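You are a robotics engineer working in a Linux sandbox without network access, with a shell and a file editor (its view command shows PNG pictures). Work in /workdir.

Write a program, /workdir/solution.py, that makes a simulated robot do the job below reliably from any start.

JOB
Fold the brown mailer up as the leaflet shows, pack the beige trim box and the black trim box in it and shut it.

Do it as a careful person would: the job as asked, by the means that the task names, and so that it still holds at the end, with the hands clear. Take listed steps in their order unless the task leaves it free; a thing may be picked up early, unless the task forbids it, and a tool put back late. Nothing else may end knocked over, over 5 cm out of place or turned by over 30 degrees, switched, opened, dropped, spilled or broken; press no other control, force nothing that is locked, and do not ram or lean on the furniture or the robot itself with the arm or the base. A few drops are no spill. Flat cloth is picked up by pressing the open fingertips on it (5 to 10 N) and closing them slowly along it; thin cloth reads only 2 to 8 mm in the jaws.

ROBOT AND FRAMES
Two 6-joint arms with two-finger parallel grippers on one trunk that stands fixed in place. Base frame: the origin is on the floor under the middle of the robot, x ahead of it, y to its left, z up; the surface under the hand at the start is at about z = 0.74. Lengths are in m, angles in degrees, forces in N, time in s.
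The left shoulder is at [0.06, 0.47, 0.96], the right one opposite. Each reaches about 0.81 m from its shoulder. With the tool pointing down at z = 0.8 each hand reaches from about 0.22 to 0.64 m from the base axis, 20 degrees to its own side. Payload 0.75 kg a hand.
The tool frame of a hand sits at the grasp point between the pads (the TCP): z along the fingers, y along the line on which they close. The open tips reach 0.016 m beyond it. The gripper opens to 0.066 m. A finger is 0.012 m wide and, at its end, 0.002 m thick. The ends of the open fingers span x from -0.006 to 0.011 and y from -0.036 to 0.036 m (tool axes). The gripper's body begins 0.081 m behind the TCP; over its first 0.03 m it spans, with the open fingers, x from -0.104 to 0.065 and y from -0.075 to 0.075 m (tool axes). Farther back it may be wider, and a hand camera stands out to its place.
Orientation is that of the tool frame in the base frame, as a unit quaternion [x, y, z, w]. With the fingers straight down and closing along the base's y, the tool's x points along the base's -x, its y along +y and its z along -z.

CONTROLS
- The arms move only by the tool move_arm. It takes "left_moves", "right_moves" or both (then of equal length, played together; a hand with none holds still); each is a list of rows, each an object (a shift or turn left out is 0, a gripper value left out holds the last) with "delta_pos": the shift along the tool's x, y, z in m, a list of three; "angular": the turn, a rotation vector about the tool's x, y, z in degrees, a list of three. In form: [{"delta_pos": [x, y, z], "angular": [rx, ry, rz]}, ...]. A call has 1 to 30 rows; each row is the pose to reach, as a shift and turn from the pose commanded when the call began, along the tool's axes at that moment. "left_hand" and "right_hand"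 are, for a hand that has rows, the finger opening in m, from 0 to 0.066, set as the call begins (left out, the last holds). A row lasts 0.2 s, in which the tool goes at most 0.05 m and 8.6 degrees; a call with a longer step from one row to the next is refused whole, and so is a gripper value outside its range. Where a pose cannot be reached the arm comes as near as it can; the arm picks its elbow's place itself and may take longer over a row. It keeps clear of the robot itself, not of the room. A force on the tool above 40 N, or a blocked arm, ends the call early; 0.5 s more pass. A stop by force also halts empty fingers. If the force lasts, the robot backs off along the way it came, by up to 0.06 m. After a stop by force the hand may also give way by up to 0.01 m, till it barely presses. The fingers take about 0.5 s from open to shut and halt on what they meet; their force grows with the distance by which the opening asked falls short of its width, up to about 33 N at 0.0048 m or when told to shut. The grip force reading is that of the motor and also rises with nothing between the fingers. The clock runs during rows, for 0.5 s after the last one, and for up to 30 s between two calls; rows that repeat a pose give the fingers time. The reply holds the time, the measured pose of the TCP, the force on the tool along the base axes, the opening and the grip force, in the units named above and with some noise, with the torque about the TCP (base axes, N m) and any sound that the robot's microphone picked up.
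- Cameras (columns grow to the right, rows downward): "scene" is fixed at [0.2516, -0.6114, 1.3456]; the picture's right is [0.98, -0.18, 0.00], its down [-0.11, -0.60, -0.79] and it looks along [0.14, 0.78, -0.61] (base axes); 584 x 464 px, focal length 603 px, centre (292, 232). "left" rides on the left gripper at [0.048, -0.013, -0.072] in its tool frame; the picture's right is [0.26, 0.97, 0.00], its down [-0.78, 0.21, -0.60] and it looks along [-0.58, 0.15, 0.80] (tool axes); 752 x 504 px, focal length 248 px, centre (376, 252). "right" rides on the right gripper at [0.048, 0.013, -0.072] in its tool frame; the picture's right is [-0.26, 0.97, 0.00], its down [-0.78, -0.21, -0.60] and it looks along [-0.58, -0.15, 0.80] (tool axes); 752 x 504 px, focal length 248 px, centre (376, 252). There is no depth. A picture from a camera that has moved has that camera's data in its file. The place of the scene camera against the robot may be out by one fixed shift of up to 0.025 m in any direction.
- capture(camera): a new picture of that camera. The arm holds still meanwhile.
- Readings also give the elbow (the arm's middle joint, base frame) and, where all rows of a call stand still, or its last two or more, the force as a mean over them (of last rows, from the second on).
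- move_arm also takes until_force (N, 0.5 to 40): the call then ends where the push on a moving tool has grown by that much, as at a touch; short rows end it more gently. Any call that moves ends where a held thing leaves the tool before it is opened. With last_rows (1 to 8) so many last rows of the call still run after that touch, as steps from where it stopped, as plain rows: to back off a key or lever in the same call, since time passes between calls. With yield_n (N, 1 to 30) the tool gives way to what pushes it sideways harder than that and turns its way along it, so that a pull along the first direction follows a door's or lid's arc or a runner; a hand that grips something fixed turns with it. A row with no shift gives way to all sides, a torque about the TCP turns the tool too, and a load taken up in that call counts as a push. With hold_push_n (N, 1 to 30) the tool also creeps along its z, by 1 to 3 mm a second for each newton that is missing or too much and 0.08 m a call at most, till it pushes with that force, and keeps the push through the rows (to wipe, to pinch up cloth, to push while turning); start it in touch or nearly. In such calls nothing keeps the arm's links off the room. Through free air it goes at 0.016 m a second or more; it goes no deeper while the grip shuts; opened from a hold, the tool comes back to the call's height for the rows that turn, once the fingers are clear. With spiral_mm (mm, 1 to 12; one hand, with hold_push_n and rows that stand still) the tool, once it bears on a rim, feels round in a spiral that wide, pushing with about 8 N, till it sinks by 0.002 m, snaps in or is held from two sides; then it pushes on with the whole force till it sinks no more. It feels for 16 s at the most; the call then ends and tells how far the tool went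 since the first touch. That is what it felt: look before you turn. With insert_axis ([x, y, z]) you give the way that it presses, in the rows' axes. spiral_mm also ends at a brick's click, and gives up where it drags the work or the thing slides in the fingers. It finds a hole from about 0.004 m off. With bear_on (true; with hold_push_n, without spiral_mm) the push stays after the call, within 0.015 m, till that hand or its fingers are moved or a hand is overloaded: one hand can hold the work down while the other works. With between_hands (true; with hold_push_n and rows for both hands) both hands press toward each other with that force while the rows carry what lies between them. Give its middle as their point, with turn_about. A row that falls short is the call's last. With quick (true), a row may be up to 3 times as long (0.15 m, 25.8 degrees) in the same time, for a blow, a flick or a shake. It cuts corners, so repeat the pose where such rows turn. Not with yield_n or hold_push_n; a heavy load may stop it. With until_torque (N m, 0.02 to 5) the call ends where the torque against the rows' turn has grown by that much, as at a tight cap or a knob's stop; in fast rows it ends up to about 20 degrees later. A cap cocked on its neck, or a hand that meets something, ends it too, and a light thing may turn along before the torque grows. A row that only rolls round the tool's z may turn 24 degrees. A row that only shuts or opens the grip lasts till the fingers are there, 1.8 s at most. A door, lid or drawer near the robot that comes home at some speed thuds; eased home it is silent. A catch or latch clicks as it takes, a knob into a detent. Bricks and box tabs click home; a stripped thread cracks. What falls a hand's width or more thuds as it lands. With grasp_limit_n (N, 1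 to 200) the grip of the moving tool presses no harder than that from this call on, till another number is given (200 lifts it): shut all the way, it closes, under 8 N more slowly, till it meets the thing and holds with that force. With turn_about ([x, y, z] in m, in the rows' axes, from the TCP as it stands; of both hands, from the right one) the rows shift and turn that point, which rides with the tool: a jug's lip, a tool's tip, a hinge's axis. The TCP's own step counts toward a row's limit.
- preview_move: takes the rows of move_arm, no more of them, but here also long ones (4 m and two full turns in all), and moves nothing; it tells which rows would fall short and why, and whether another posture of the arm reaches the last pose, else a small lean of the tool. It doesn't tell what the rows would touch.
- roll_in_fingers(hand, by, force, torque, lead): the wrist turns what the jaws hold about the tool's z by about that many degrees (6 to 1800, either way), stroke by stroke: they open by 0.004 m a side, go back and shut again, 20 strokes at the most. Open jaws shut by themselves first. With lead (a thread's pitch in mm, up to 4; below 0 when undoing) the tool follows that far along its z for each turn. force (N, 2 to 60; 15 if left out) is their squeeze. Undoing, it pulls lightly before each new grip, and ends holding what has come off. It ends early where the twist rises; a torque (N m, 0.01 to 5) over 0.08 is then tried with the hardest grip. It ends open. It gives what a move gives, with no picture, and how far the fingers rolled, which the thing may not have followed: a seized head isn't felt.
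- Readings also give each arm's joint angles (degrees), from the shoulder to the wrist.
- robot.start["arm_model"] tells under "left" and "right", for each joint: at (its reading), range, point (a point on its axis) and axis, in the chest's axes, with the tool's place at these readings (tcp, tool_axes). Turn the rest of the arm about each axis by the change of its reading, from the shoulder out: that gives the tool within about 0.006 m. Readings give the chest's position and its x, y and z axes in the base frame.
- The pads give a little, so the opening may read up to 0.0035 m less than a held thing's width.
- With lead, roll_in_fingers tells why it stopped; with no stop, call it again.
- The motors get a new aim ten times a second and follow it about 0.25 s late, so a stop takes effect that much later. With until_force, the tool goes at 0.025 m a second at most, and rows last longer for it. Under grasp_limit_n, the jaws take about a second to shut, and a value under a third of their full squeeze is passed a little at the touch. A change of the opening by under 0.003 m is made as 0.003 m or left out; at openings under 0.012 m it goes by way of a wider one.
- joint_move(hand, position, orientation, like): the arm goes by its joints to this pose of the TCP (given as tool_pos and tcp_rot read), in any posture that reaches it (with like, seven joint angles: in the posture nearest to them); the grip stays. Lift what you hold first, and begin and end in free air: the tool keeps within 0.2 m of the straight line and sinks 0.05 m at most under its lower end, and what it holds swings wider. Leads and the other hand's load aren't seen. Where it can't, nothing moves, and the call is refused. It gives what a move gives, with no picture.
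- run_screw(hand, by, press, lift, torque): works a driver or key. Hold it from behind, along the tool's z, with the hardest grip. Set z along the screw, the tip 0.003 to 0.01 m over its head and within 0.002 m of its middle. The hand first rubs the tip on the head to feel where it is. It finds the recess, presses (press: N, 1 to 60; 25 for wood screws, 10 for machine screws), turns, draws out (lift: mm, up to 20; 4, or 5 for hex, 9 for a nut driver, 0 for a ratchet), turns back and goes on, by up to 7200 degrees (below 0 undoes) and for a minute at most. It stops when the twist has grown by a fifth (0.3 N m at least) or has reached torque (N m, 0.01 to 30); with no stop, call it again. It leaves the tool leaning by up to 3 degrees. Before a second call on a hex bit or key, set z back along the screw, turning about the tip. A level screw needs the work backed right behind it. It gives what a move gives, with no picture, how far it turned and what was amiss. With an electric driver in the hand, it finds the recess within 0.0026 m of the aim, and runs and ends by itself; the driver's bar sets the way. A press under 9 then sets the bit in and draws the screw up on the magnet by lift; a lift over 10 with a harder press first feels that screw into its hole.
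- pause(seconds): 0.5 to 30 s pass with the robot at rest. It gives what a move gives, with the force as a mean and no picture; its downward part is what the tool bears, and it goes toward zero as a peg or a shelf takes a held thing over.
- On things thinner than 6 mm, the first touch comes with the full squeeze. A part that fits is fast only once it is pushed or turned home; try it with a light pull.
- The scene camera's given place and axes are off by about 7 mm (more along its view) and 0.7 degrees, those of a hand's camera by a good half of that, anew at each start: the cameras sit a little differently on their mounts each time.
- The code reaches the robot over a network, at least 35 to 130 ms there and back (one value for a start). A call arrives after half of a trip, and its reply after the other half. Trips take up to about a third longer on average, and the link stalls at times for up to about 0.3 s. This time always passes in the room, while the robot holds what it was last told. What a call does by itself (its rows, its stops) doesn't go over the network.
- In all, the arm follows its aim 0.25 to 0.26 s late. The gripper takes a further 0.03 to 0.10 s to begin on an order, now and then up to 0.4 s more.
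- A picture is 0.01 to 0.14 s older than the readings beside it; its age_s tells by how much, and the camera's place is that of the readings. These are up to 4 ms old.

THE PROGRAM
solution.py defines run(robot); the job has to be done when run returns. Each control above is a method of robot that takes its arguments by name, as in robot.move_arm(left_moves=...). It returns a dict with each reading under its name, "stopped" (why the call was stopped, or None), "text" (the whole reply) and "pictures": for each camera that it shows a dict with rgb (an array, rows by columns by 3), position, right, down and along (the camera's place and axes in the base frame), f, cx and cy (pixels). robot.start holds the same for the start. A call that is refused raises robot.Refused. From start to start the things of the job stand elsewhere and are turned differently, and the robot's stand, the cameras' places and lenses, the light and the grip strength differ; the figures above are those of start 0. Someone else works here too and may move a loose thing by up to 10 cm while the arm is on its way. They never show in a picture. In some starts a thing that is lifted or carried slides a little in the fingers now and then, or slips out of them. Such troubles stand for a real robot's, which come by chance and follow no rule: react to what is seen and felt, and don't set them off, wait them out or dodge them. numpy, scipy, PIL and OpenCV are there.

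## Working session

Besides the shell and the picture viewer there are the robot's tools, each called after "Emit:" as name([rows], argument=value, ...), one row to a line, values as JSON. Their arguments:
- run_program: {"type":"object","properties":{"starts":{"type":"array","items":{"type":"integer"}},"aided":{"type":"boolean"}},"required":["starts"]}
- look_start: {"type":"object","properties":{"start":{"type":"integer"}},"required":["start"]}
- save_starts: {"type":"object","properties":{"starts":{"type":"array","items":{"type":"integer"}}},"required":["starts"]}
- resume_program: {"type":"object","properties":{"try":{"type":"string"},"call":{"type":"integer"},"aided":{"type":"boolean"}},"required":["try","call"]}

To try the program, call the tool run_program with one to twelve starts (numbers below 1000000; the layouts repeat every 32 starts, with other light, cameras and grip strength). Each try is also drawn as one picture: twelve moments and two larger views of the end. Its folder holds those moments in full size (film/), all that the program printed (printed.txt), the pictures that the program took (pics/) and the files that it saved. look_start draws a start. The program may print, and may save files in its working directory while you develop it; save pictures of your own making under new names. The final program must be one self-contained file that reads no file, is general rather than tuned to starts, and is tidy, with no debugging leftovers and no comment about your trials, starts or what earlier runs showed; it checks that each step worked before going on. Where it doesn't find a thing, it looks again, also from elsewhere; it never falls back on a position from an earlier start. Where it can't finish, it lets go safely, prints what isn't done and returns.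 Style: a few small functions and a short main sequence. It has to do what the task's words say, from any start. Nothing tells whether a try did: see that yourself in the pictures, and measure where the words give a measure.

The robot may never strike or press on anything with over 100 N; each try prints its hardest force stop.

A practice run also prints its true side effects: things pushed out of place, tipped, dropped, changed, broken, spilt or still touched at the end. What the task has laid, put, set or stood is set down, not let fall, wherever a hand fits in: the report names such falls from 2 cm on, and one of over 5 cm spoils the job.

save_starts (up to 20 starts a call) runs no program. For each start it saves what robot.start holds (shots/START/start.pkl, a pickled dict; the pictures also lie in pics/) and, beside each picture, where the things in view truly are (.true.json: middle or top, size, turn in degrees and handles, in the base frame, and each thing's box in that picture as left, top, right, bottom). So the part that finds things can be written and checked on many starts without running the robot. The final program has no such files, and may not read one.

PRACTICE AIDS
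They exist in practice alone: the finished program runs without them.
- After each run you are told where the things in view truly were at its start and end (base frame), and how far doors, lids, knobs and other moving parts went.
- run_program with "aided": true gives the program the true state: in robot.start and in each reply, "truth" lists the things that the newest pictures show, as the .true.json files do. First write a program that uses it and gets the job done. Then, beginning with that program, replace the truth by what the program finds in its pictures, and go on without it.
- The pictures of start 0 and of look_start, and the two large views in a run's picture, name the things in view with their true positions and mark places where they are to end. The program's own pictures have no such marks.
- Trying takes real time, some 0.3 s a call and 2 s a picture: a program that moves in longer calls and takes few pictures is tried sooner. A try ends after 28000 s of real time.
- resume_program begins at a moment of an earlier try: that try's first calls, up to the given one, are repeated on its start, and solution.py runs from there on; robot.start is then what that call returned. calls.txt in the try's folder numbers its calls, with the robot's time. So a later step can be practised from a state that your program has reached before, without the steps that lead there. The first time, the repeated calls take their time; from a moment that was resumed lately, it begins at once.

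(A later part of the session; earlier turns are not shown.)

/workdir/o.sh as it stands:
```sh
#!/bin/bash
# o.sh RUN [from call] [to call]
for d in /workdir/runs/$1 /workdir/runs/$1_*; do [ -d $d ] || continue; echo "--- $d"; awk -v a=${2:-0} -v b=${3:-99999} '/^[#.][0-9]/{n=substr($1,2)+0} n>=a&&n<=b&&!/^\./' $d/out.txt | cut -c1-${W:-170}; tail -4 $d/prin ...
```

```bash
cd /workdir; ./o.sh 114_start8 283 306;  ./o.sh 114_start8 468 500; grep -E "^.(54[0-9]|62[6-9]) " runs/114_start8/out.txt | cut -c1-170
```

```text
--- /workdir/runs/114_start8
#283 prick_up<attempt l (-72 -80 50) e(1 1 0) F(6 4 -3) 
#288 look 2 0.95 0s (357 93 -91) err (0 0 0)
#292 bear_on<press r (45 20 3) e(0 0 1) F(3 -2 4) 
#293 bear_on<press r (45 21 2) e(0 1 -1) F(-5 3 25) 
#295 slip_under<lift_front l (-111 -95 5) e(-1 0 0) F(-2 -4 4) 
#296 slip_under<lift_front l (-80 -97 4) e(-6 -1 -3) F(-12 -4 -6) x=358 y=90 yaw=-89 fearL=32 back=39 front=7
#297 lift_front<attempt l (-83 -68 21) e(-11 -10 -13) F(-11 -12 -1) x=372 y=87 yaw=-94 fearL=42 front=32 outerR=3 tilt=2
#298 pause front=34
#299 lift_front<attempt l (-166 -88 22) e(-1 1 -1) F(1 4 -6) x=369 y=85 yaw=-92 fearL=23 front=15 outerR=1 tilt=0
#306 look 2 0.94 0s (365 86 -92) err (0 0 0)
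== 306 x=369 y=85 fearL=23 front=15 >> lift_front 
fold_side: row 1 steps farther than a row can; nothing moved
slide: row 1 steps farther than a row can; nothing moved
STOPPED Stuck("the mailer's left outer and left tabs would not fold")
--- /workdir/runs/114_start8
#469 look 1 0.89 0s (336 99 -90) err (2 2 0)
#473 raise_side<fold_side l (-215 -6 3) e(0 -1 -1) F(-5 -7 4) 
#474 raise_side<fold_side l (-99 -6 55) e(1 -1 0) F(-5 -4 3) outerL=81 innerL=19
#475 roll_side<fold_side l (-100 -6 75) e(-1 -1 -1) F(1 1 3) g22.0 
#476 roll_side<fold_side l (-92 -6 75) e(-1 -1 -1) F(-4 -5 4) g22.0 outerL=88
#477 roll_side<fold_side l (-87 -6 76) e(0 -1 0) F(-6 -6 5) g22.0 outerL=91 topL=6
#478 roll_side<fold_side l (-85 -6 75) e(-2 -1 0) F(-12 -6 6) g21.8 topL=13 innerL=23 fearL=109
#479 roll_side<fold_side l (-79 -5 74) e(0 0 1) F(-10 -5 10) g25.1 topL=40 bearL=100 innerL=26 fearL=112
#480 roll_side<fold_side l (-74 -5 67) e(1 0 -1) F(-5 -4 9) g31.9 topL=74 innerL=29 fearL=110
#481 roll_side<fold_side l (-88 -4 45) e(1 1 1) F(-1 3 -6) g43.9 topL=36 bearL=98 innerL=20 fearL=96
#482 roll_side<fold_side l (-89 -5 39) e(1 0 1) F(0 7 -3) g44.1 topL=50 innerL=24
#483 roll_side<fold_side l (-89 -5 35) e(0 0 3) F(0 0 -2) g41.3 topL=73 innerL=32
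#484 roll_side<fold_side l (-89 -4 35) e(0 1 3) F(0 1 1) g32.0 stopped in row 3 (left hand): the held thing left the tool; the commanded pose is now the measured one topL
#487 roll_side<fold_side l (-89 -5 34) e(0 0 2) F(-4 -2 -1) g31.9 topL=92 innerL=41
#487 roll_side<fold_side r (34 -56 42) e(1 0 -1) F(4 -3 20) g2.3 
#488 roll_side<fold_side l (-88 -3 35) e(1 2 3) F(-2 1 -2) g32.2 x=340 yaw=-92 innerL=39
#489 roll_side<fold_side l (-88 -2 34) e(1 3 5) F(1 -2 2) g30.3 q(-31 5 -36)(81 12 81) stopped in row 2 (left hand): the held thing left the tool; the commanded pose is n
#492 roll_side<fold_side l (-88 -5 32) e(1 0 3) F(-2 -1 0) g29.8 q(-31 9 81)(-31 9 81) outerL=89 topL=97 bearL=90 innerL=47 fearL=90
#492 roll_side<fold_side r (34 -56 42) e(1 0 -1) F(0 -1 19) g2.3 
#493 roll_side<fold_side l (-89 -5 32) e(0 0 3) F(-4 -2 3) g29.8 q(-31 9 81)(-31 9 81) left hand out of reach, approached as far as the arm can: row 2 (row 2: the arm can
#494 roll_side<fold_side l (-89 -6 31) e(0 -1 11) F(-4 -4 4) g35.9 left hand out of reach, approached as far as the arm can: row 1 (row 1: the arm can't take that pose fr
#495 lock_side<fold_side l (-88 -6 31) e(2 -3 10) F(6 3 -3) g25.0 outerL=90 topL=99 innerL=54
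#496 lock_side<fold_side l (-84 -6 33) e(6 -3 12) F(10 3 -1) g19.4 topL=96 innerL=65
#498 lock_side<fold_side l (-82 -6 35) e(7 -3 13) F(10 3 0) g20.0 
#500 lock_side<fold_side l (-81 -6 26) e(9 -3 10) F(0 -3 13) g22.9 
fold_side: row 1 steps farther than a row can; nothing moved
slide: row 1 steps farther than a row can; nothing moved
STOPPED Stuck("the mailer's left outer and left tabs would not fold")
.540 travel<hold_front r (133 -65 162) e(-1 -1 -1) g43.9 
.541 travel<hold_front r (67 -59 103) e(0 -1 -1) g43.9 
.542 reach<hold_front r (49 -59 76) e(-1 -1 0) F(7 -5 3) g43.9 
#543 hold_front<fold_side r (32 -57 46) e(0 1 2) F(7 -3 3) g43.9 
#544 jaws<pinch r (30 -57 44) e(-2 1 0) F(6 -2 3) g2.5 x=333 y=98 back=83 front=89
#545 hold_front<fold_side r (31 -58 44) e(-1 1 1) F(-3 4 22) g2.5 
.546 jaws<views l (-277 -29 199) e(0 -1 1) F(1 0 -1) 
#547 look 1 0.89 0s (328 96 -90) err (0 -2 0) bearL:81/88 topL:44/57 innerL:59/48
#549 back_out<withdraw l (-323 -32 234) e(5 -4 -2) F(0 0 -5) 
.626 jaws<views l (-276 -28 198) e(0 -2 0) F(1 2 -1) 
.627 jaws<views r (211 -66 230) e(0 0 1) F(-5 3 0) 
#629 look 2 0.93 1s (320 95 -90) err (1 0 0)
```

```bash
cd /workdir; grep -E "^.(9[3-9]|10[0-6]|12[3-9]) " runs/114_start2/out.txt | cut -c1-150;  grep -E "^.(49[4-9]|50[0-4]) " runs/114_start6/out.txt | cut -c1-150; ./o.sh 114_start2 300 336
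```

```text
.93 travel<grasp_box r (217 131 74) e(1 1 -1) 
.94 jaws<views r (217 131 75) e(0 0 0) F(5 -10 1) 
.96 reach<grasp_box r (218 129 34) e(2 0 1) F(0 1 2) 
.97 reach<grasp_box r (215 129 35) e(-1 0 2) F(6 -10 2) 
.98 reach<grasp_box r (214 128 33) e(-2 -1 0) F(5 -9 2) 
.99 reach<grasp_box r (217 129 33) e(1 0 0) F(-3 6 -2) 
#100 grasp_box<carry_box r (218 128 10) e(1 -1 -2) F(2 -4 3) 
#101 grasp_box<carry_box r (218 128 5) e(1 -1 0) F(1 -2 3) 
.102 jaws<grasp_box r (218 129 3) e(2 0 -2) F(-1 1 4) g41.4 
#103 carry_box<set_aside r (217 130 41) e(1 1 1) F(-3 5 -5) g36.7 
#104 carry_box<set_aside r (216 132 44) e(-100 178 4) F(-2 6 0) g18.9 stopped in row 1 (right hand): the held thing left the tool; the commanded pose 
#123 grasp_box<carry_box r (215 131 12) e(-1 1 0) F(0 2 2) 
#124 grasp_box<carry_box r (215 131 6) e(-1 0 1) F(1 0 3) 
.125 jaws<grasp_box r (216 128 3) e(0 -2 -2) F(-2 4 5) g41.1 
#126 carry_box<set_aside r (215 130 41) e(-1 0 1) F(-2 3 -4) g41.1 
#127 carry_box<set_aside r (311 -34 41) e(-6 12 1) F(-1 2 0) g19.6 stopped in row 9 (right hand): the held thing left the tool; the commanded pose is 
.494 travel<grasp_box r (353 -93 76) e(-1 -1 1) 
.495 travel<grasp_box r (353 -94 76) e(0 -1 1) 
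.496 jaws<views r (353 -94 76) e(0 0 0) F(-2 0 3) 
.498 reach<grasp_box r (356 -95 35) e(3 -2 2) F(1 0 3) 
.499 reach<grasp_box r (351 -90 34) e(-1 2 1) F(4 -4 2) 
.500 reach<grasp_box r (352 -91 34) e(0 1 1) F(-1 1 1) 
#501 grasp_box<carry_box r (353 -94 11) e(1 -1 -1) F(1 0 3) 
#502 grasp_box<carry_box r (353 -95 3) e(0 -2 -2) F(2 0 2) 
.503 jaws<grasp_box r (352 -94 2) e(-1 -1 -3) F(-1 2 1) 
--- /workdir/runs/114_start2
#303 bear_on<press r (45 21 3) e(0 1 2) F(6 -6 5) 
#304 bear_on<press r (45 21 3) e(0 1 0) F(-6 4 23) 
#306 slip_under<lift_front l (-110 -95 5) e(0 0 0) F(-3 -3 5)  | rail/innerL:2
#307 slip_under<lift_front l (-78 -99 2) e(-4 -3 -5) F(-9 -3 -8) y=55 yaw=-86 front=7 fearL=31
#308 lift_front<attempt l (-81 -64 24) e(-9 -6 -10) F(-10 -10 1) x=357 y=53 yaw=-91 front=56 fearL=42
#309 pause front=58
#310 lift_front<attempt l (-165 -88 22) e(0 1 -1) F(2 1 -6) front=28 fearL=22
#311 lift<lift_front r (51 29 103) e(0 1 3) F(-1 0 -4) y=51
#317 look 2 0.90 0s (358 48 -92) err (-1 0 -1)
== 317 x=356 y=51 yaw=-91 front=28 fearL=22 >> lift_front 
#322 bear_on<press r (44 20 4) e(-1 0 2) F(0 0 5) 
#323 bear_on<press r (45 20 3) e(0 0 -1) F(2 -1 23) x=355 back=39
#325 slip_under<lift_front l (-110 -94 6) e(0 1 1) F(-3 -3 4)  | rail/innerL:0
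#326 slip_under<lift_front l (-72 -97 9) e(2 -1 2) F(-3 -2 -5) fearL=34
#327 lift_front<attempt l (-74 -61 31) e(-2 -2 -3) F(-6 -11 3) front=93 fearL=22
#329 lift_front<attempt l (-167 -90 23) e(-2 -1 0) F(1 4 -5) front=49
#336 look 2 0.90 0s (359 47 -92) err (0 -1 0)
== 336 front=49 >> fold_front 
set_aside: stopped in row 1 (right hand): the held thing left the tool; the commanded pose is now the measured one
set_aside: stopped in row 9 (right hand): the held thing left the tool; the commanded pose is now the measured one
done
```

```bash
cd /workdir; ls; wc src/*; cat src/a_geometry.py src/c_arms.py
```

```text
__pycache__
cal006.pkl
dev
dry.py
ed.py
fm.pkl
lib.py
mk.sh
mont.py
o.sh
old
opt.py
pics
plot.py
rs.sh
runs
s.sh
shots
solution.py
src
src_bak1
src_bak2
start0
t1.py
t10.py
t11.py
t12.py
t13.py
t14.py
t15.py
t2.py
t3.py
t4.py
t5.py
t6.py
t7.py
t8.py
t9.py
    1    39 10817 src/_state.py
  200  1005  7408 src/a_geometry.py
  263  1608 13320 src/b_sight.py
   67   414  3293 src/b_things.py
  269  1446 12697 src/c_arms.py
  160   813  7021 src/d_job.py
  150   853 11172 src/dbg.py
  342  2049 15194 src/e_steps.py
  203  1104  8480 src/f_boxes.py
  137   739  5670 src/g_lid.py
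   19    83   750 src/h_main.py
    1     0     1 src/x1.py
    2     5    57 src/x2.py
   21    52  1521 src/x_cal.py
   23    59  1750 src/x_cal2.py
   12    29   692 src/x_srv.py
 1870 10298 99843 total
"""Folds the brown mailer, packs the two trim boxes in it and shuts it.

Lengths are in mm, angles in degrees and forces in N. The mailer's frame has its
origin on the table under the middle of the base, u to the right, v towards the
lid and w up. A frame is a 4 x 4 matrix.
"""
import re
from collections import namedtuple
from contextlib import suppress

import cv2
import numpy as np
from scipy.ndimage import map_coordinates
from scipy.optimize import differential_evolution, least_squares
from scipy.spatial.transform import Rotation

TABLE = 740.0
CARD = 2.6
HANDS = ("left", "right")
SIDE = {"left": -1, "right": 1}
OTHER = {"left": "right", "right": "left"}


class Missed(Exception):
    """A try at a step went wrong; it may be tried again."""


class Stuck(Exception):
    """The job cannot be finished."""


# ---------------------------------------------------------------- geometry

def cos(angle):
    return np.cos(np.radians(angle))


def sin(angle):
    return np.sin(np.radians(angle))


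def turn(x=0, y=0, z=0):
    """The rotation matrix of a rotation vector."""
    return cv2.Rodrigues(np.radians([x, y, z]))[0]


def turn_of(axes):
    """The rotation vector of a rotation matrix."""
    return Rotation.from_matrix(axes).as_rotvec(degrees=True)


def frame(origin=(0, 0, 0), axes=np.eye(3)):
    result = np.eye(4)
    result[:3, :3], result[:3, 3] = axes, origin
    return result


def nudge(twist):
    """The frame of a small shift and turn."""
    return frame(twist[:3], turn(*twist[3:]))


def part_way(a, b, share):
    """The frame that lies this share of the way from one to another."""
    step = np.linalg.inv(a) @ b
    return a @ nudge(np.concatenate([step[:3, 3], turn_of(step[:3, :3])]) * share)


def on_table(x, y, yaw):
    return frame((x, y, TABLE), turn(z=yaw))


def place(where, points):
    return np.asarray(points, float) @ where[:3, :3].T + where[:3, 3]


def unit(vectors):
    return vectors / (np.linalg.norm(vectors, axis=-1, keepdims=True) + 1e-9)


# ---------------------------------------------------------------- the arms' kinematics

UPPER_ARM, FOREARM, HAND = np.array([59.55, 0, 300]), 300.0, 199.7


def shoulder(hand):
    return np.array([60.0, -470 * SIDE[hand], 960])


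def chain(hand, joints):
    """The tool's frame, and a point on and the direction of each joint's axis."""
    s = SIDE[hand]
    swing = turn(z=s * joints[0])
    upper = swing @ turn(y=joints[1])
    fore = upper @ turn(y=joints[2])
    twist = fore @ turn(z=s * joints[3])
    bend = twist @ turn(y=joints[4])
    elbow = shoulder(hand) + upper @ UPPER_ARM
    wrist = elbow + fore[:, 2] * FOREARM
    tool = frame(wrist + bend[:, 2] * HAND, bend @ turn(z=s * joints[5]))
    points = [shoulder(hand)] * 2 + [elbow] + [wrist] * 3
    axes = [(0, 0, s), swing[:, 1], swing[:, 1], s * fore[:, 2], twist[:, 1], s * bend[:, 2]]
    return tool, np.array(points), np.array(axes)


def joints_for(hand, tool):
    """The joint angles that give this tool frame, or None if it is out of reach."""
    s, upper = SIDE[hand], np.linalg.norm(UPPER_ARM)
    x, y, z = wrist = place(tool, (0, 0, -HAND)) - shoulder(hand)
    span = np.linalg.norm(wrist)
    if span >= upper + FOREARM:
        return None
    crank = np.arctan2(UPPER_ARM[0], UPPER_ARM[2])
    at_shoulder = np.arccos((upper ** 2 + span ** 2 - FOREARM ** 2) / (2 * upper * span))
    at_elbow = np.arccos((upper ** 2 + FOREARM ** 2 - span ** 2) / (2 * upper * FOREARM))
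    q1, q2, q3 = np.degrees([np.arctan2(y, x), np.arctan2(np.hypot(x, y), z) - at_shoulder - crank,
                             np.pi - at_elbow + crank])
    m = (turn(z=q1) @ turn(y=q2 + q3)).T @ tool[:3, :3]
    q4, q5, q6 = np.degrees([np.arctan2(m[1, 2], m[0, 2]), np.arccos(min(m[2, 2], 1)), np.arctan2(m[2, 1], -m[2, 0])])
    return np.array([s * q1, q2, q3, s * q4, q5, s * q6])


# ---------------------------------------------------------------- the mailer

Panel = namedtuple("Panel", "parent outward crease outline")


def die_cut():
    """The panels of the flat blank; each hangs on its parent by a crease at that distance along outward."""
    def across(half):
        return half + [(-u, v) for u, v in half[::-1]]

    def along(half):
        return half + [(u, -v) for u, v in half[::-1]]

    tuck = [(72.5, 221.7), (72.5, 257), (70.8, 265.3), (66, 272.4), (58.5, 277.3), (50, 279)]
    front = [(85, -54.1), (85, -116.5), (9.5, -116.5), (8.2, -111.7), (4.7, -108.3)]
    wing = [(77, 215), (130, 196), (130, 165), (122.5, 152.5), (112, 140.5), (101, 130), (89, 122.5), (77, 119)]
    ear = [(85, 115), (108, 114), (133.5, 99.5), (133.5, 61), (130, 57), (85, 57)]
    inner = [(158, 51.5), (217.5, 48), (217.5, 39), (221, 37), (221, 20), (217.5, 18)]
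    panels = {"base": Panel(None, None, 0, across([(88.2, 54.1), (88.2, -54.1)])),
              "front": Panel("base", (0, -1), 54.1, across(front)),
              "back": Panel("base", (0, 1), 54.1, across([(85, 117.1), (85, 54.1)])),
              "lid": Panel("back", (0, 1), 117.1, across([(77, 221.7), (77, 117.1)])),
              "tuck": Panel("lid", (0, 1), 221.7, across(tuck))}
    for side, s in SIDE.items():
        for name, parent, crease, outline in (
                ("wing", "lid", 77, wing), ("back ear", "back", 85, ear),
                ("front ear", "front", 85, [(u, -v) for u, v in ear]),
                ("outer", "base", 88.2, along([(88.2, 55), (151.3, 55)])),
                ("top", f"{side} outer", 151.3, along([(151.3, 51.5), (158, 51.5)])),
                ("inner", f"{side} top", 158, along(inner))):
            panels[f"{side} {name}"] = Panel(parent, (s, 0), crease, [(s * u, v) for u, v in outline])
    return panels


PANELS = die_cut()


def folded(angles):
    """Each panel's frame in the mailer's frame, with the creases at these angles."""
    frames = {"base": np.eye(4)}
    for name, panel in list(PANELS.items())[1:]:
        (u, v), angle = panel.outward, angles.get(name, 0)
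        hinge, axes = np.array([u * panel.crease, v * panel.crease, CARD / 2]), turn(v * angle, -u * angle)
        frames[name] = frames[panel.parent] @ frame(hinge - axes @ hinge, axes)
    return frames


def rim_of(outline, spacing=4):
    """Points along an outline, and the way along it at each, so that the inside lies to the left."""
    corners = np.array(outline, np.float32)
    if cv2.contourArea(corners, oriented=True) < 0:
        corners = corners[::-1]
    points, ways = [], []
    for a, b in zip(corners, np.roll(corners, -1, axis=0)):
        count = int(np.linalg.norm(b - a) / spacing)
        points += [(*(a + (b - a) * (i + 0.5) / count), CARD / 2) for i in range(count)]
        ways += [(*unit(b - a), 0)] * count
    return np.array(points), np.array(ways)


RIMS = {name: rim_of(panel.outline) for name, panel in PANELS.items()}
FACES = {name: np.array([[(u, v, w) for u, v in panel.outline] for w in (0, CARD)]) for name, panel in PANELS.items()}


def blank_map():
    """The number of the panel at each mm of the flat blank, or -1."""
    labels = np.full((601, 601), -1, np.int32)
    for number, panel in enumerate(PANELS.values()):
        cv2.fillPoly(labels, [np.round(np.add(panel.outline, 300)).astype(np.int32)], number)
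    return labels


BLANK = blank_map()


def panel_at(points):
    cells = np.clip(points[..., :2] + 300.5, 0, 600).astype(int)
    return BLANK[cells[..., 1], cells[..., 0]]


# ---------------------------------------------------------------- moving

STIFFNESS = np.array([80, 230, 235, 50, 70, 28.0])  # of the joints, in N m / rad
FRICTION = np.array([0.27, 0.1, 0.45, 0.17, 0.18, 0.33])  # by how much each joint trails its aim
LOAD_FRICTION = np.array([0, 0.085, 0, 0, 0, 0])  # and how that grows with each N m that it bears
DOWN = np.array([[0, -1, 0], [-1, 0, 0], [0, 0, -1.0]])
NO_PUSH = (0, 0, 0)
OPEN = 66

# A fingertip's place, the tool's axes, the push to exert, and how far along the tool's y that fingertip lies.
Goal = namedtuple("Goal", "point axes push y", defaults=(NO_PUSH, 0))


def tilted(lean=0, pitch=0, roll=0, swing=0):
    """Tool axes in the mailer's frame: the wrist leans to +u and pitches to -v; unrolled, the jaws shut along u."""
    return turn(z=swing) @ turn(x=pitch) @ turn(y=lean) @ DOWN @ turn(z=roll)


def fingertip(y=0):
    return np.array([2.5, y, 16])


def tool_at(goal):
    return frame(goal.point - goal.axes @ fingertip(goal.y), goal.axes)


def moved(where, goal):
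    return Goal(place(where, goal.point), where[:3, :3] @ goal.axes, where[:3, :3] @ goal.push, goal.y)


def shifted(goal, u=0, v=0, w=0, push=NO_PUSH):
    return Goal(np.add(goal.point, (u, v, w)), goal.axes, push, goal.y)


def weight_moments(hand, joints):
    """The moment of the arm's own weight about each joint, in N m."""
    tool, points, axes = chain(hand, joints)
    masses = ((0.9, points[2], 2), (0.5, points[3], 3), (0.7, place(tool, (-15, 0, -105)), 6))
    return sum(0.00981 * kg * np.cross(at - points, axes)[:, 2] * (np.arange(6) < count) for kg, at, count in masses)


class Arm:
    """One arm: what is known of its errors, and where it was last sent."""

    def __init__(self, hand, start):
        self.hand, self.reading = hand, start
        self.zero = np.zeros(6)  # true joint angles less those read
        self.mount = np.linalg.inv(self.read_tool()) @ camera_of(start["pictures"][hand])
        self.servo = np.tile([0, -0.4, 1], (6, 1))  # for each joint: offset, share of the weight, scale of the friction
        self.doubt = np.tile(np.diag([0.25, 0.15, 0.25]) ** 2, (6, 1, 1))
        self.heading = np.zeros(6)
        self.skew = 0.0  # the lean at which both open fingertips are level
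        self.pictures, self.bright = 0, 0  # how many it took, and in how many each pixel showed more than a finger
        self.restart()

    def restart(self):
        self.sent, self.joints = self.read_tool(), self.read_joints()
        self.give, self.push = np.zeros(6), np.zeros(3)

    def read_tool(self):
        axes = Rotation.from_quat(self.reading[f"{self.hand}_tcp_rot"]).as_matrix()
        return frame(np.array(self.reading[f"{self.hand}_tool_pos"]) * 1000, axes)

    def read_joints(self):
        return np.delete(self.reading[f"{self.hand}_joint angles"], 2)

    def opening(self):
        return self.reading[f"{self.hand}_opening"] * 1000

    def tool(self):
        return chain(self.hand, self.read_joints() + self.zero)[0]

    def aim(self):
        return chain(self.hand, self.joints + self.zero)[0]

    def solve(self, tool):
        joints = joints_for(self.hand, tool)
        if joints is None:
            raise Missed(f"the {self.hand} hand cannot reach")
        return joints - self.zero

    def between(self, goal, share):
        """The goal that lies this share of the way from the present aim to another."""
        aim = self.aim()
        axes = aim[:3, :3] @ turn(*turn_of(aim[:3, :3].T @ goal.axes) * share)
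        point = place(aim, fingertip(goal.y))
        return Goal(point + (goal.point - point) * share, axes, self.push + (goal.push - self.push) * share, goal.y)

    def rows_needed(self, goal, step):
        aim = self.aim()
        distance = np.linalg.norm(goal.point - place(aim, fingertip(goal.y)))
        angle = np.linalg.norm(turn_of(aim[:3, :3].T @ goal.axes))
        return max(distance / step, angle / 6, np.linalg.norm(goal.push - self.push) / 3.5)

    def lag_terms(self):
        load = weight_moments(self.hand, self.joints)
        friction = self.heading * (FRICTION + LOAD_FRICTION * abs(load))
        return np.column_stack([np.ones(6), np.degrees(load / STIFFNESS), friction])

    def learn(self):
        """Learns from where the joints came to rest in free air (a Kalman filter for each)."""
        terms = self.lag_terms()
        self.doubt[:, 0, 0] += 0.1 ** 2
        spread = np.einsum("jab,jb->ja", self.doubt, terms)
        gain = spread / (np.sum(spread * terms, axis=1, keepdims=True) + 0.15 ** 2)
        self.servo = self.servo + gain * np.clip(self.joints - self.read_joints(), -1.2, 1.2)[:, None]
        self.doubt = self.doubt - gain[:, :, None] * spread[:, None]
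        self.joints = self.read_joints()

    def command(self, goal):
        """Advances the aim to a goal, and gives the pose to send for it, allowing for softness and friction."""
        joints = self.solve(tool_at(goal))
        _, points, axes = chain(self.hand, joints + self.zero)
        give = np.degrees(np.cross(axes, goal.point - points) @ goal.push / 1000 / STIFFNESS)
        self.heading = np.clip(self.heading + (joints + give - self.joints - self.give) / 0.12, -1, 1)
        self.joints, self.give, self.push = joints, give, goal.push
        return chain(self.hand, joints + give + np.sum(self.servo * self.lag_terms(), axis=1))[0]


class Robot:
    """Both arms. Goals are given in the frame `where`, which is the mailer's once that is found."""

    def __init__(self, robot):
        self.robot, self.where = robot, on_table(0, 0, -90)
        self.clicks, self.carrying, self.busy = 0, False, "left"
        self.arms = {hand: Arm(hand, robot.start) for hand in HANDS}

    def call(self, control, **arguments):
        try:
            reply = getattr(self.robot, control)(**arguments)
        except self.robot.Refused as refusal:
            raise Missed(str(refusal)) from refusal
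        self.clicks += reply["text"].count("click")
        for arm in self.arms.values():
            arm.reading = reply
        return reply

    def anchor(self, hand):
        """Makes the commanded pose, from which all rows are counted, the measured one."""
        arm = self.arms[hand]
        arm.sent = arm.read_tool()
        with suppress(Missed):
            self.call("joint_move", hand=hand, position=list(arm.sent[:3, 3] / 1000),
                      orientation=list(Rotation.from_matrix(arm.sent[:3, :3]).as_quat()),
                      like=list(arm.reading[f"{hand}_joint angles"]))

    def pause(self, seconds=1):
        self.call("pause", seconds=seconds)

    def picture(self, hand):
        arm = self.arms[hand]
        view = View(self.robot.capture(camera=hand)["pictures"][hand], arm.tool() @ arm.mount)
        arm.pictures, arm.bright = arm.pictures + 1, arm.bright + np.uint16((view.clear | view.card) & ~view.dark)
        view.unhidden = cv2.erode(np.uint8(arm.bright > 0.12 * arm.pictures), np.ones((5, 5))) > 0
        return view

    def tip(self, hand, y=0):
        """Where a fingertip truly is."""
        return place(np.linalg.inv(self.where) @ self.arms[hand].tool(), fingertip(y))

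    def aim(self, hand, y=0):
        """The goal that a hand was last sent to, without its push."""
        aim = np.linalg.inv(self.where) @ self.arms[hand].aim()
        return Goal(place(aim, fingertip(y)), aim[:3, :3], NO_PUSH, y)

    def within_reach(self, hand, goal):
        """The goal, with the wrist leant towards the shoulder as far as is needed to reach it."""
        home = place(np.linalg.inv(self.where), shoulder(hand))
        axis = unit(np.cross((0, 0, 1), home - goal.point))
        for angle in range(0, 46, 2):
            leant = goal._replace(axes=turn(*axis * angle) @ goal.axes)
            if np.linalg.norm(place(tool_at(leant), (0, 0, -HAND)) - home) < 580:
                break
        return leant

    def send(self, poses, opening=None, grip=200):
        """Sends rows of poses. Card that gives way between the fingers halts them; then the rest is sent again."""
        arguments = {} if opening is None else {"grasp_limit_n": grip}
        for hand, part in poses.items():
            steps = np.linalg.inv(self.arms[hand].sent) @ part
            arguments[f"{hand}_moves"] = [{"delta_pos": list(step[:3, 3] / 1000), "angular": list(turn_of(step[:3, :3]))}
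                                          for step in steps]
            if opening is not None:
                arguments[f"{hand}_hand"] = min(opening, OPEN) / 1000
            self.arms[hand].sent, self.busy = part[-1], hand
        stopped = self.call("move_arm", **arguments)["stopped"]
        if not stopped:
            return
        done = int((re.findall(r"row (\d+)", stopped) or [1])[0]) - 1
        aims = {hand: poses[hand][done] if hand in poses else arm.sent for hand, arm in self.arms.items()}
        for hand in HANDS:
            self.anchor(hand)
        if "left the tool" not in stopped or self.carrying:
            for arm in self.arms.values():
                arm.restart()
            raise Missed(stopped)
        self.send({hand: [part_way(self.arms[hand].sent, aim, 0.5), aim] for hand, aim in aims.items()})
        self.send({hand: part[done:] for hand, part in poses.items()}, opening, grip)

    def play(self, paths, step=30, **jaws):
        """Leads one or both hands in straight lines through their goals."""
        poses = {hand: [] for hand in paths}
        for goals in zip(*paths.values()):
            legs = [(self.arms[hand], moved(self.where, goal)) for hand, goal in zip(paths, goals)]
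            count = int(max(arm.rows_needed(goal, step) for arm, goal in legs) + 0.999) or 1
            for arm, goal in legs:
                poses[arm.hand] += [arm.command(g) for g in [arm.between(goal, (i + 1) / count) for i in range(count)]]
        for first in range(0, max(map(len, poses.values())), 30):
            self.send({hand: poses[hand][first:first + 30] for hand in paths}, **jaws)

    def move(self, hand, *goals, **options):
        self.play({hand: goals}, **options)

    def jaws(self, hand, opening, grip=200):
        self.send({hand: [self.arms[hand].sent]}, opening, grip)

    def reach(self, hand, goal, **options):
        """Goes straight to a goal in free air, and corrects until the fingertip is there."""
        arm = self.arms[hand]
        learnt = arm.servo.copy()
        for allowed in (1.8, 1.8, 2.5, 5):
            self.move(hand, goal, goal, **options)
            arm.learn()
            if np.linalg.norm(self.tip(hand, goal.y) - goal.point) < allowed:
                return
        arm.servo = learnt
        raise Missed(f"the {hand} hand is held up")

    def travel(self, hand, *goals, **options):
        """Goes through free air, turning each joint evenly from goal to goal."""
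        arm, way, back = self.arms[hand], [], np.linalg.inv(self.where)
        joints = arm.joints
        for goal in goals:
            target = arm.solve(tool_at(moved(self.where, goal)))
            for share in np.linspace(0, 1, int(abs(target - joints).max() / 4) + 2)[1:]:
                tool = back @ chain(hand, joints + (target - joints) * share + arm.zero)[0]
                way.append(Goal(place(tool, fingertip()), tool[:3, :3]))
            joints = target
        self.move(hand, *way, way[-1], step=35, **options)
        arm.learn()

    def bear_on(self, hand, goal, force):
        """Feels for a surface at about a goal's height, and stays pressing on it."""
        self.move(hand, shifted(goal, w=-1), step=3)
        self.move(hand, shifted(goal, w=self.tip(hand, goal.y)[2] - goal.point[2], push=(0, 0, -force)))

    def press(self, hand, goal, force, above=60):
        """Comes down on a place with the shut fingers and stays pressing on it."""
        goal = self.within_reach(hand, goal)
        self.travel(hand, shifted(goal, w=above), opening=0)
        self.reach(hand, shifted(goal, w=10))
        self.bear_on(hand, goal, force)

    def relax(self, hand):
        """Takes most of the push off, staying where the fingertip is."""
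        self.move(hand, self.aim(hand)._replace(point=self.tip(hand), push=(0, 0, -3)))

    def pinch(self, hand, grip=20):
        """Shuts the jaws on one layer of card."""
        self.jaws(hand, 0, grip)
        if not 0.7 < self.arms[hand].opening() < 5:
            raise Missed("the card is not in the jaws")

    def lift(self, hand, height=100):
        """Takes the push off and rises straight to a height."""
        here = self.aim(hand)._replace(point=self.tip(hand))
        self.move(hand, shifted(here, w=2), shifted(here, w=max(height - here.point[2], 5)))
```

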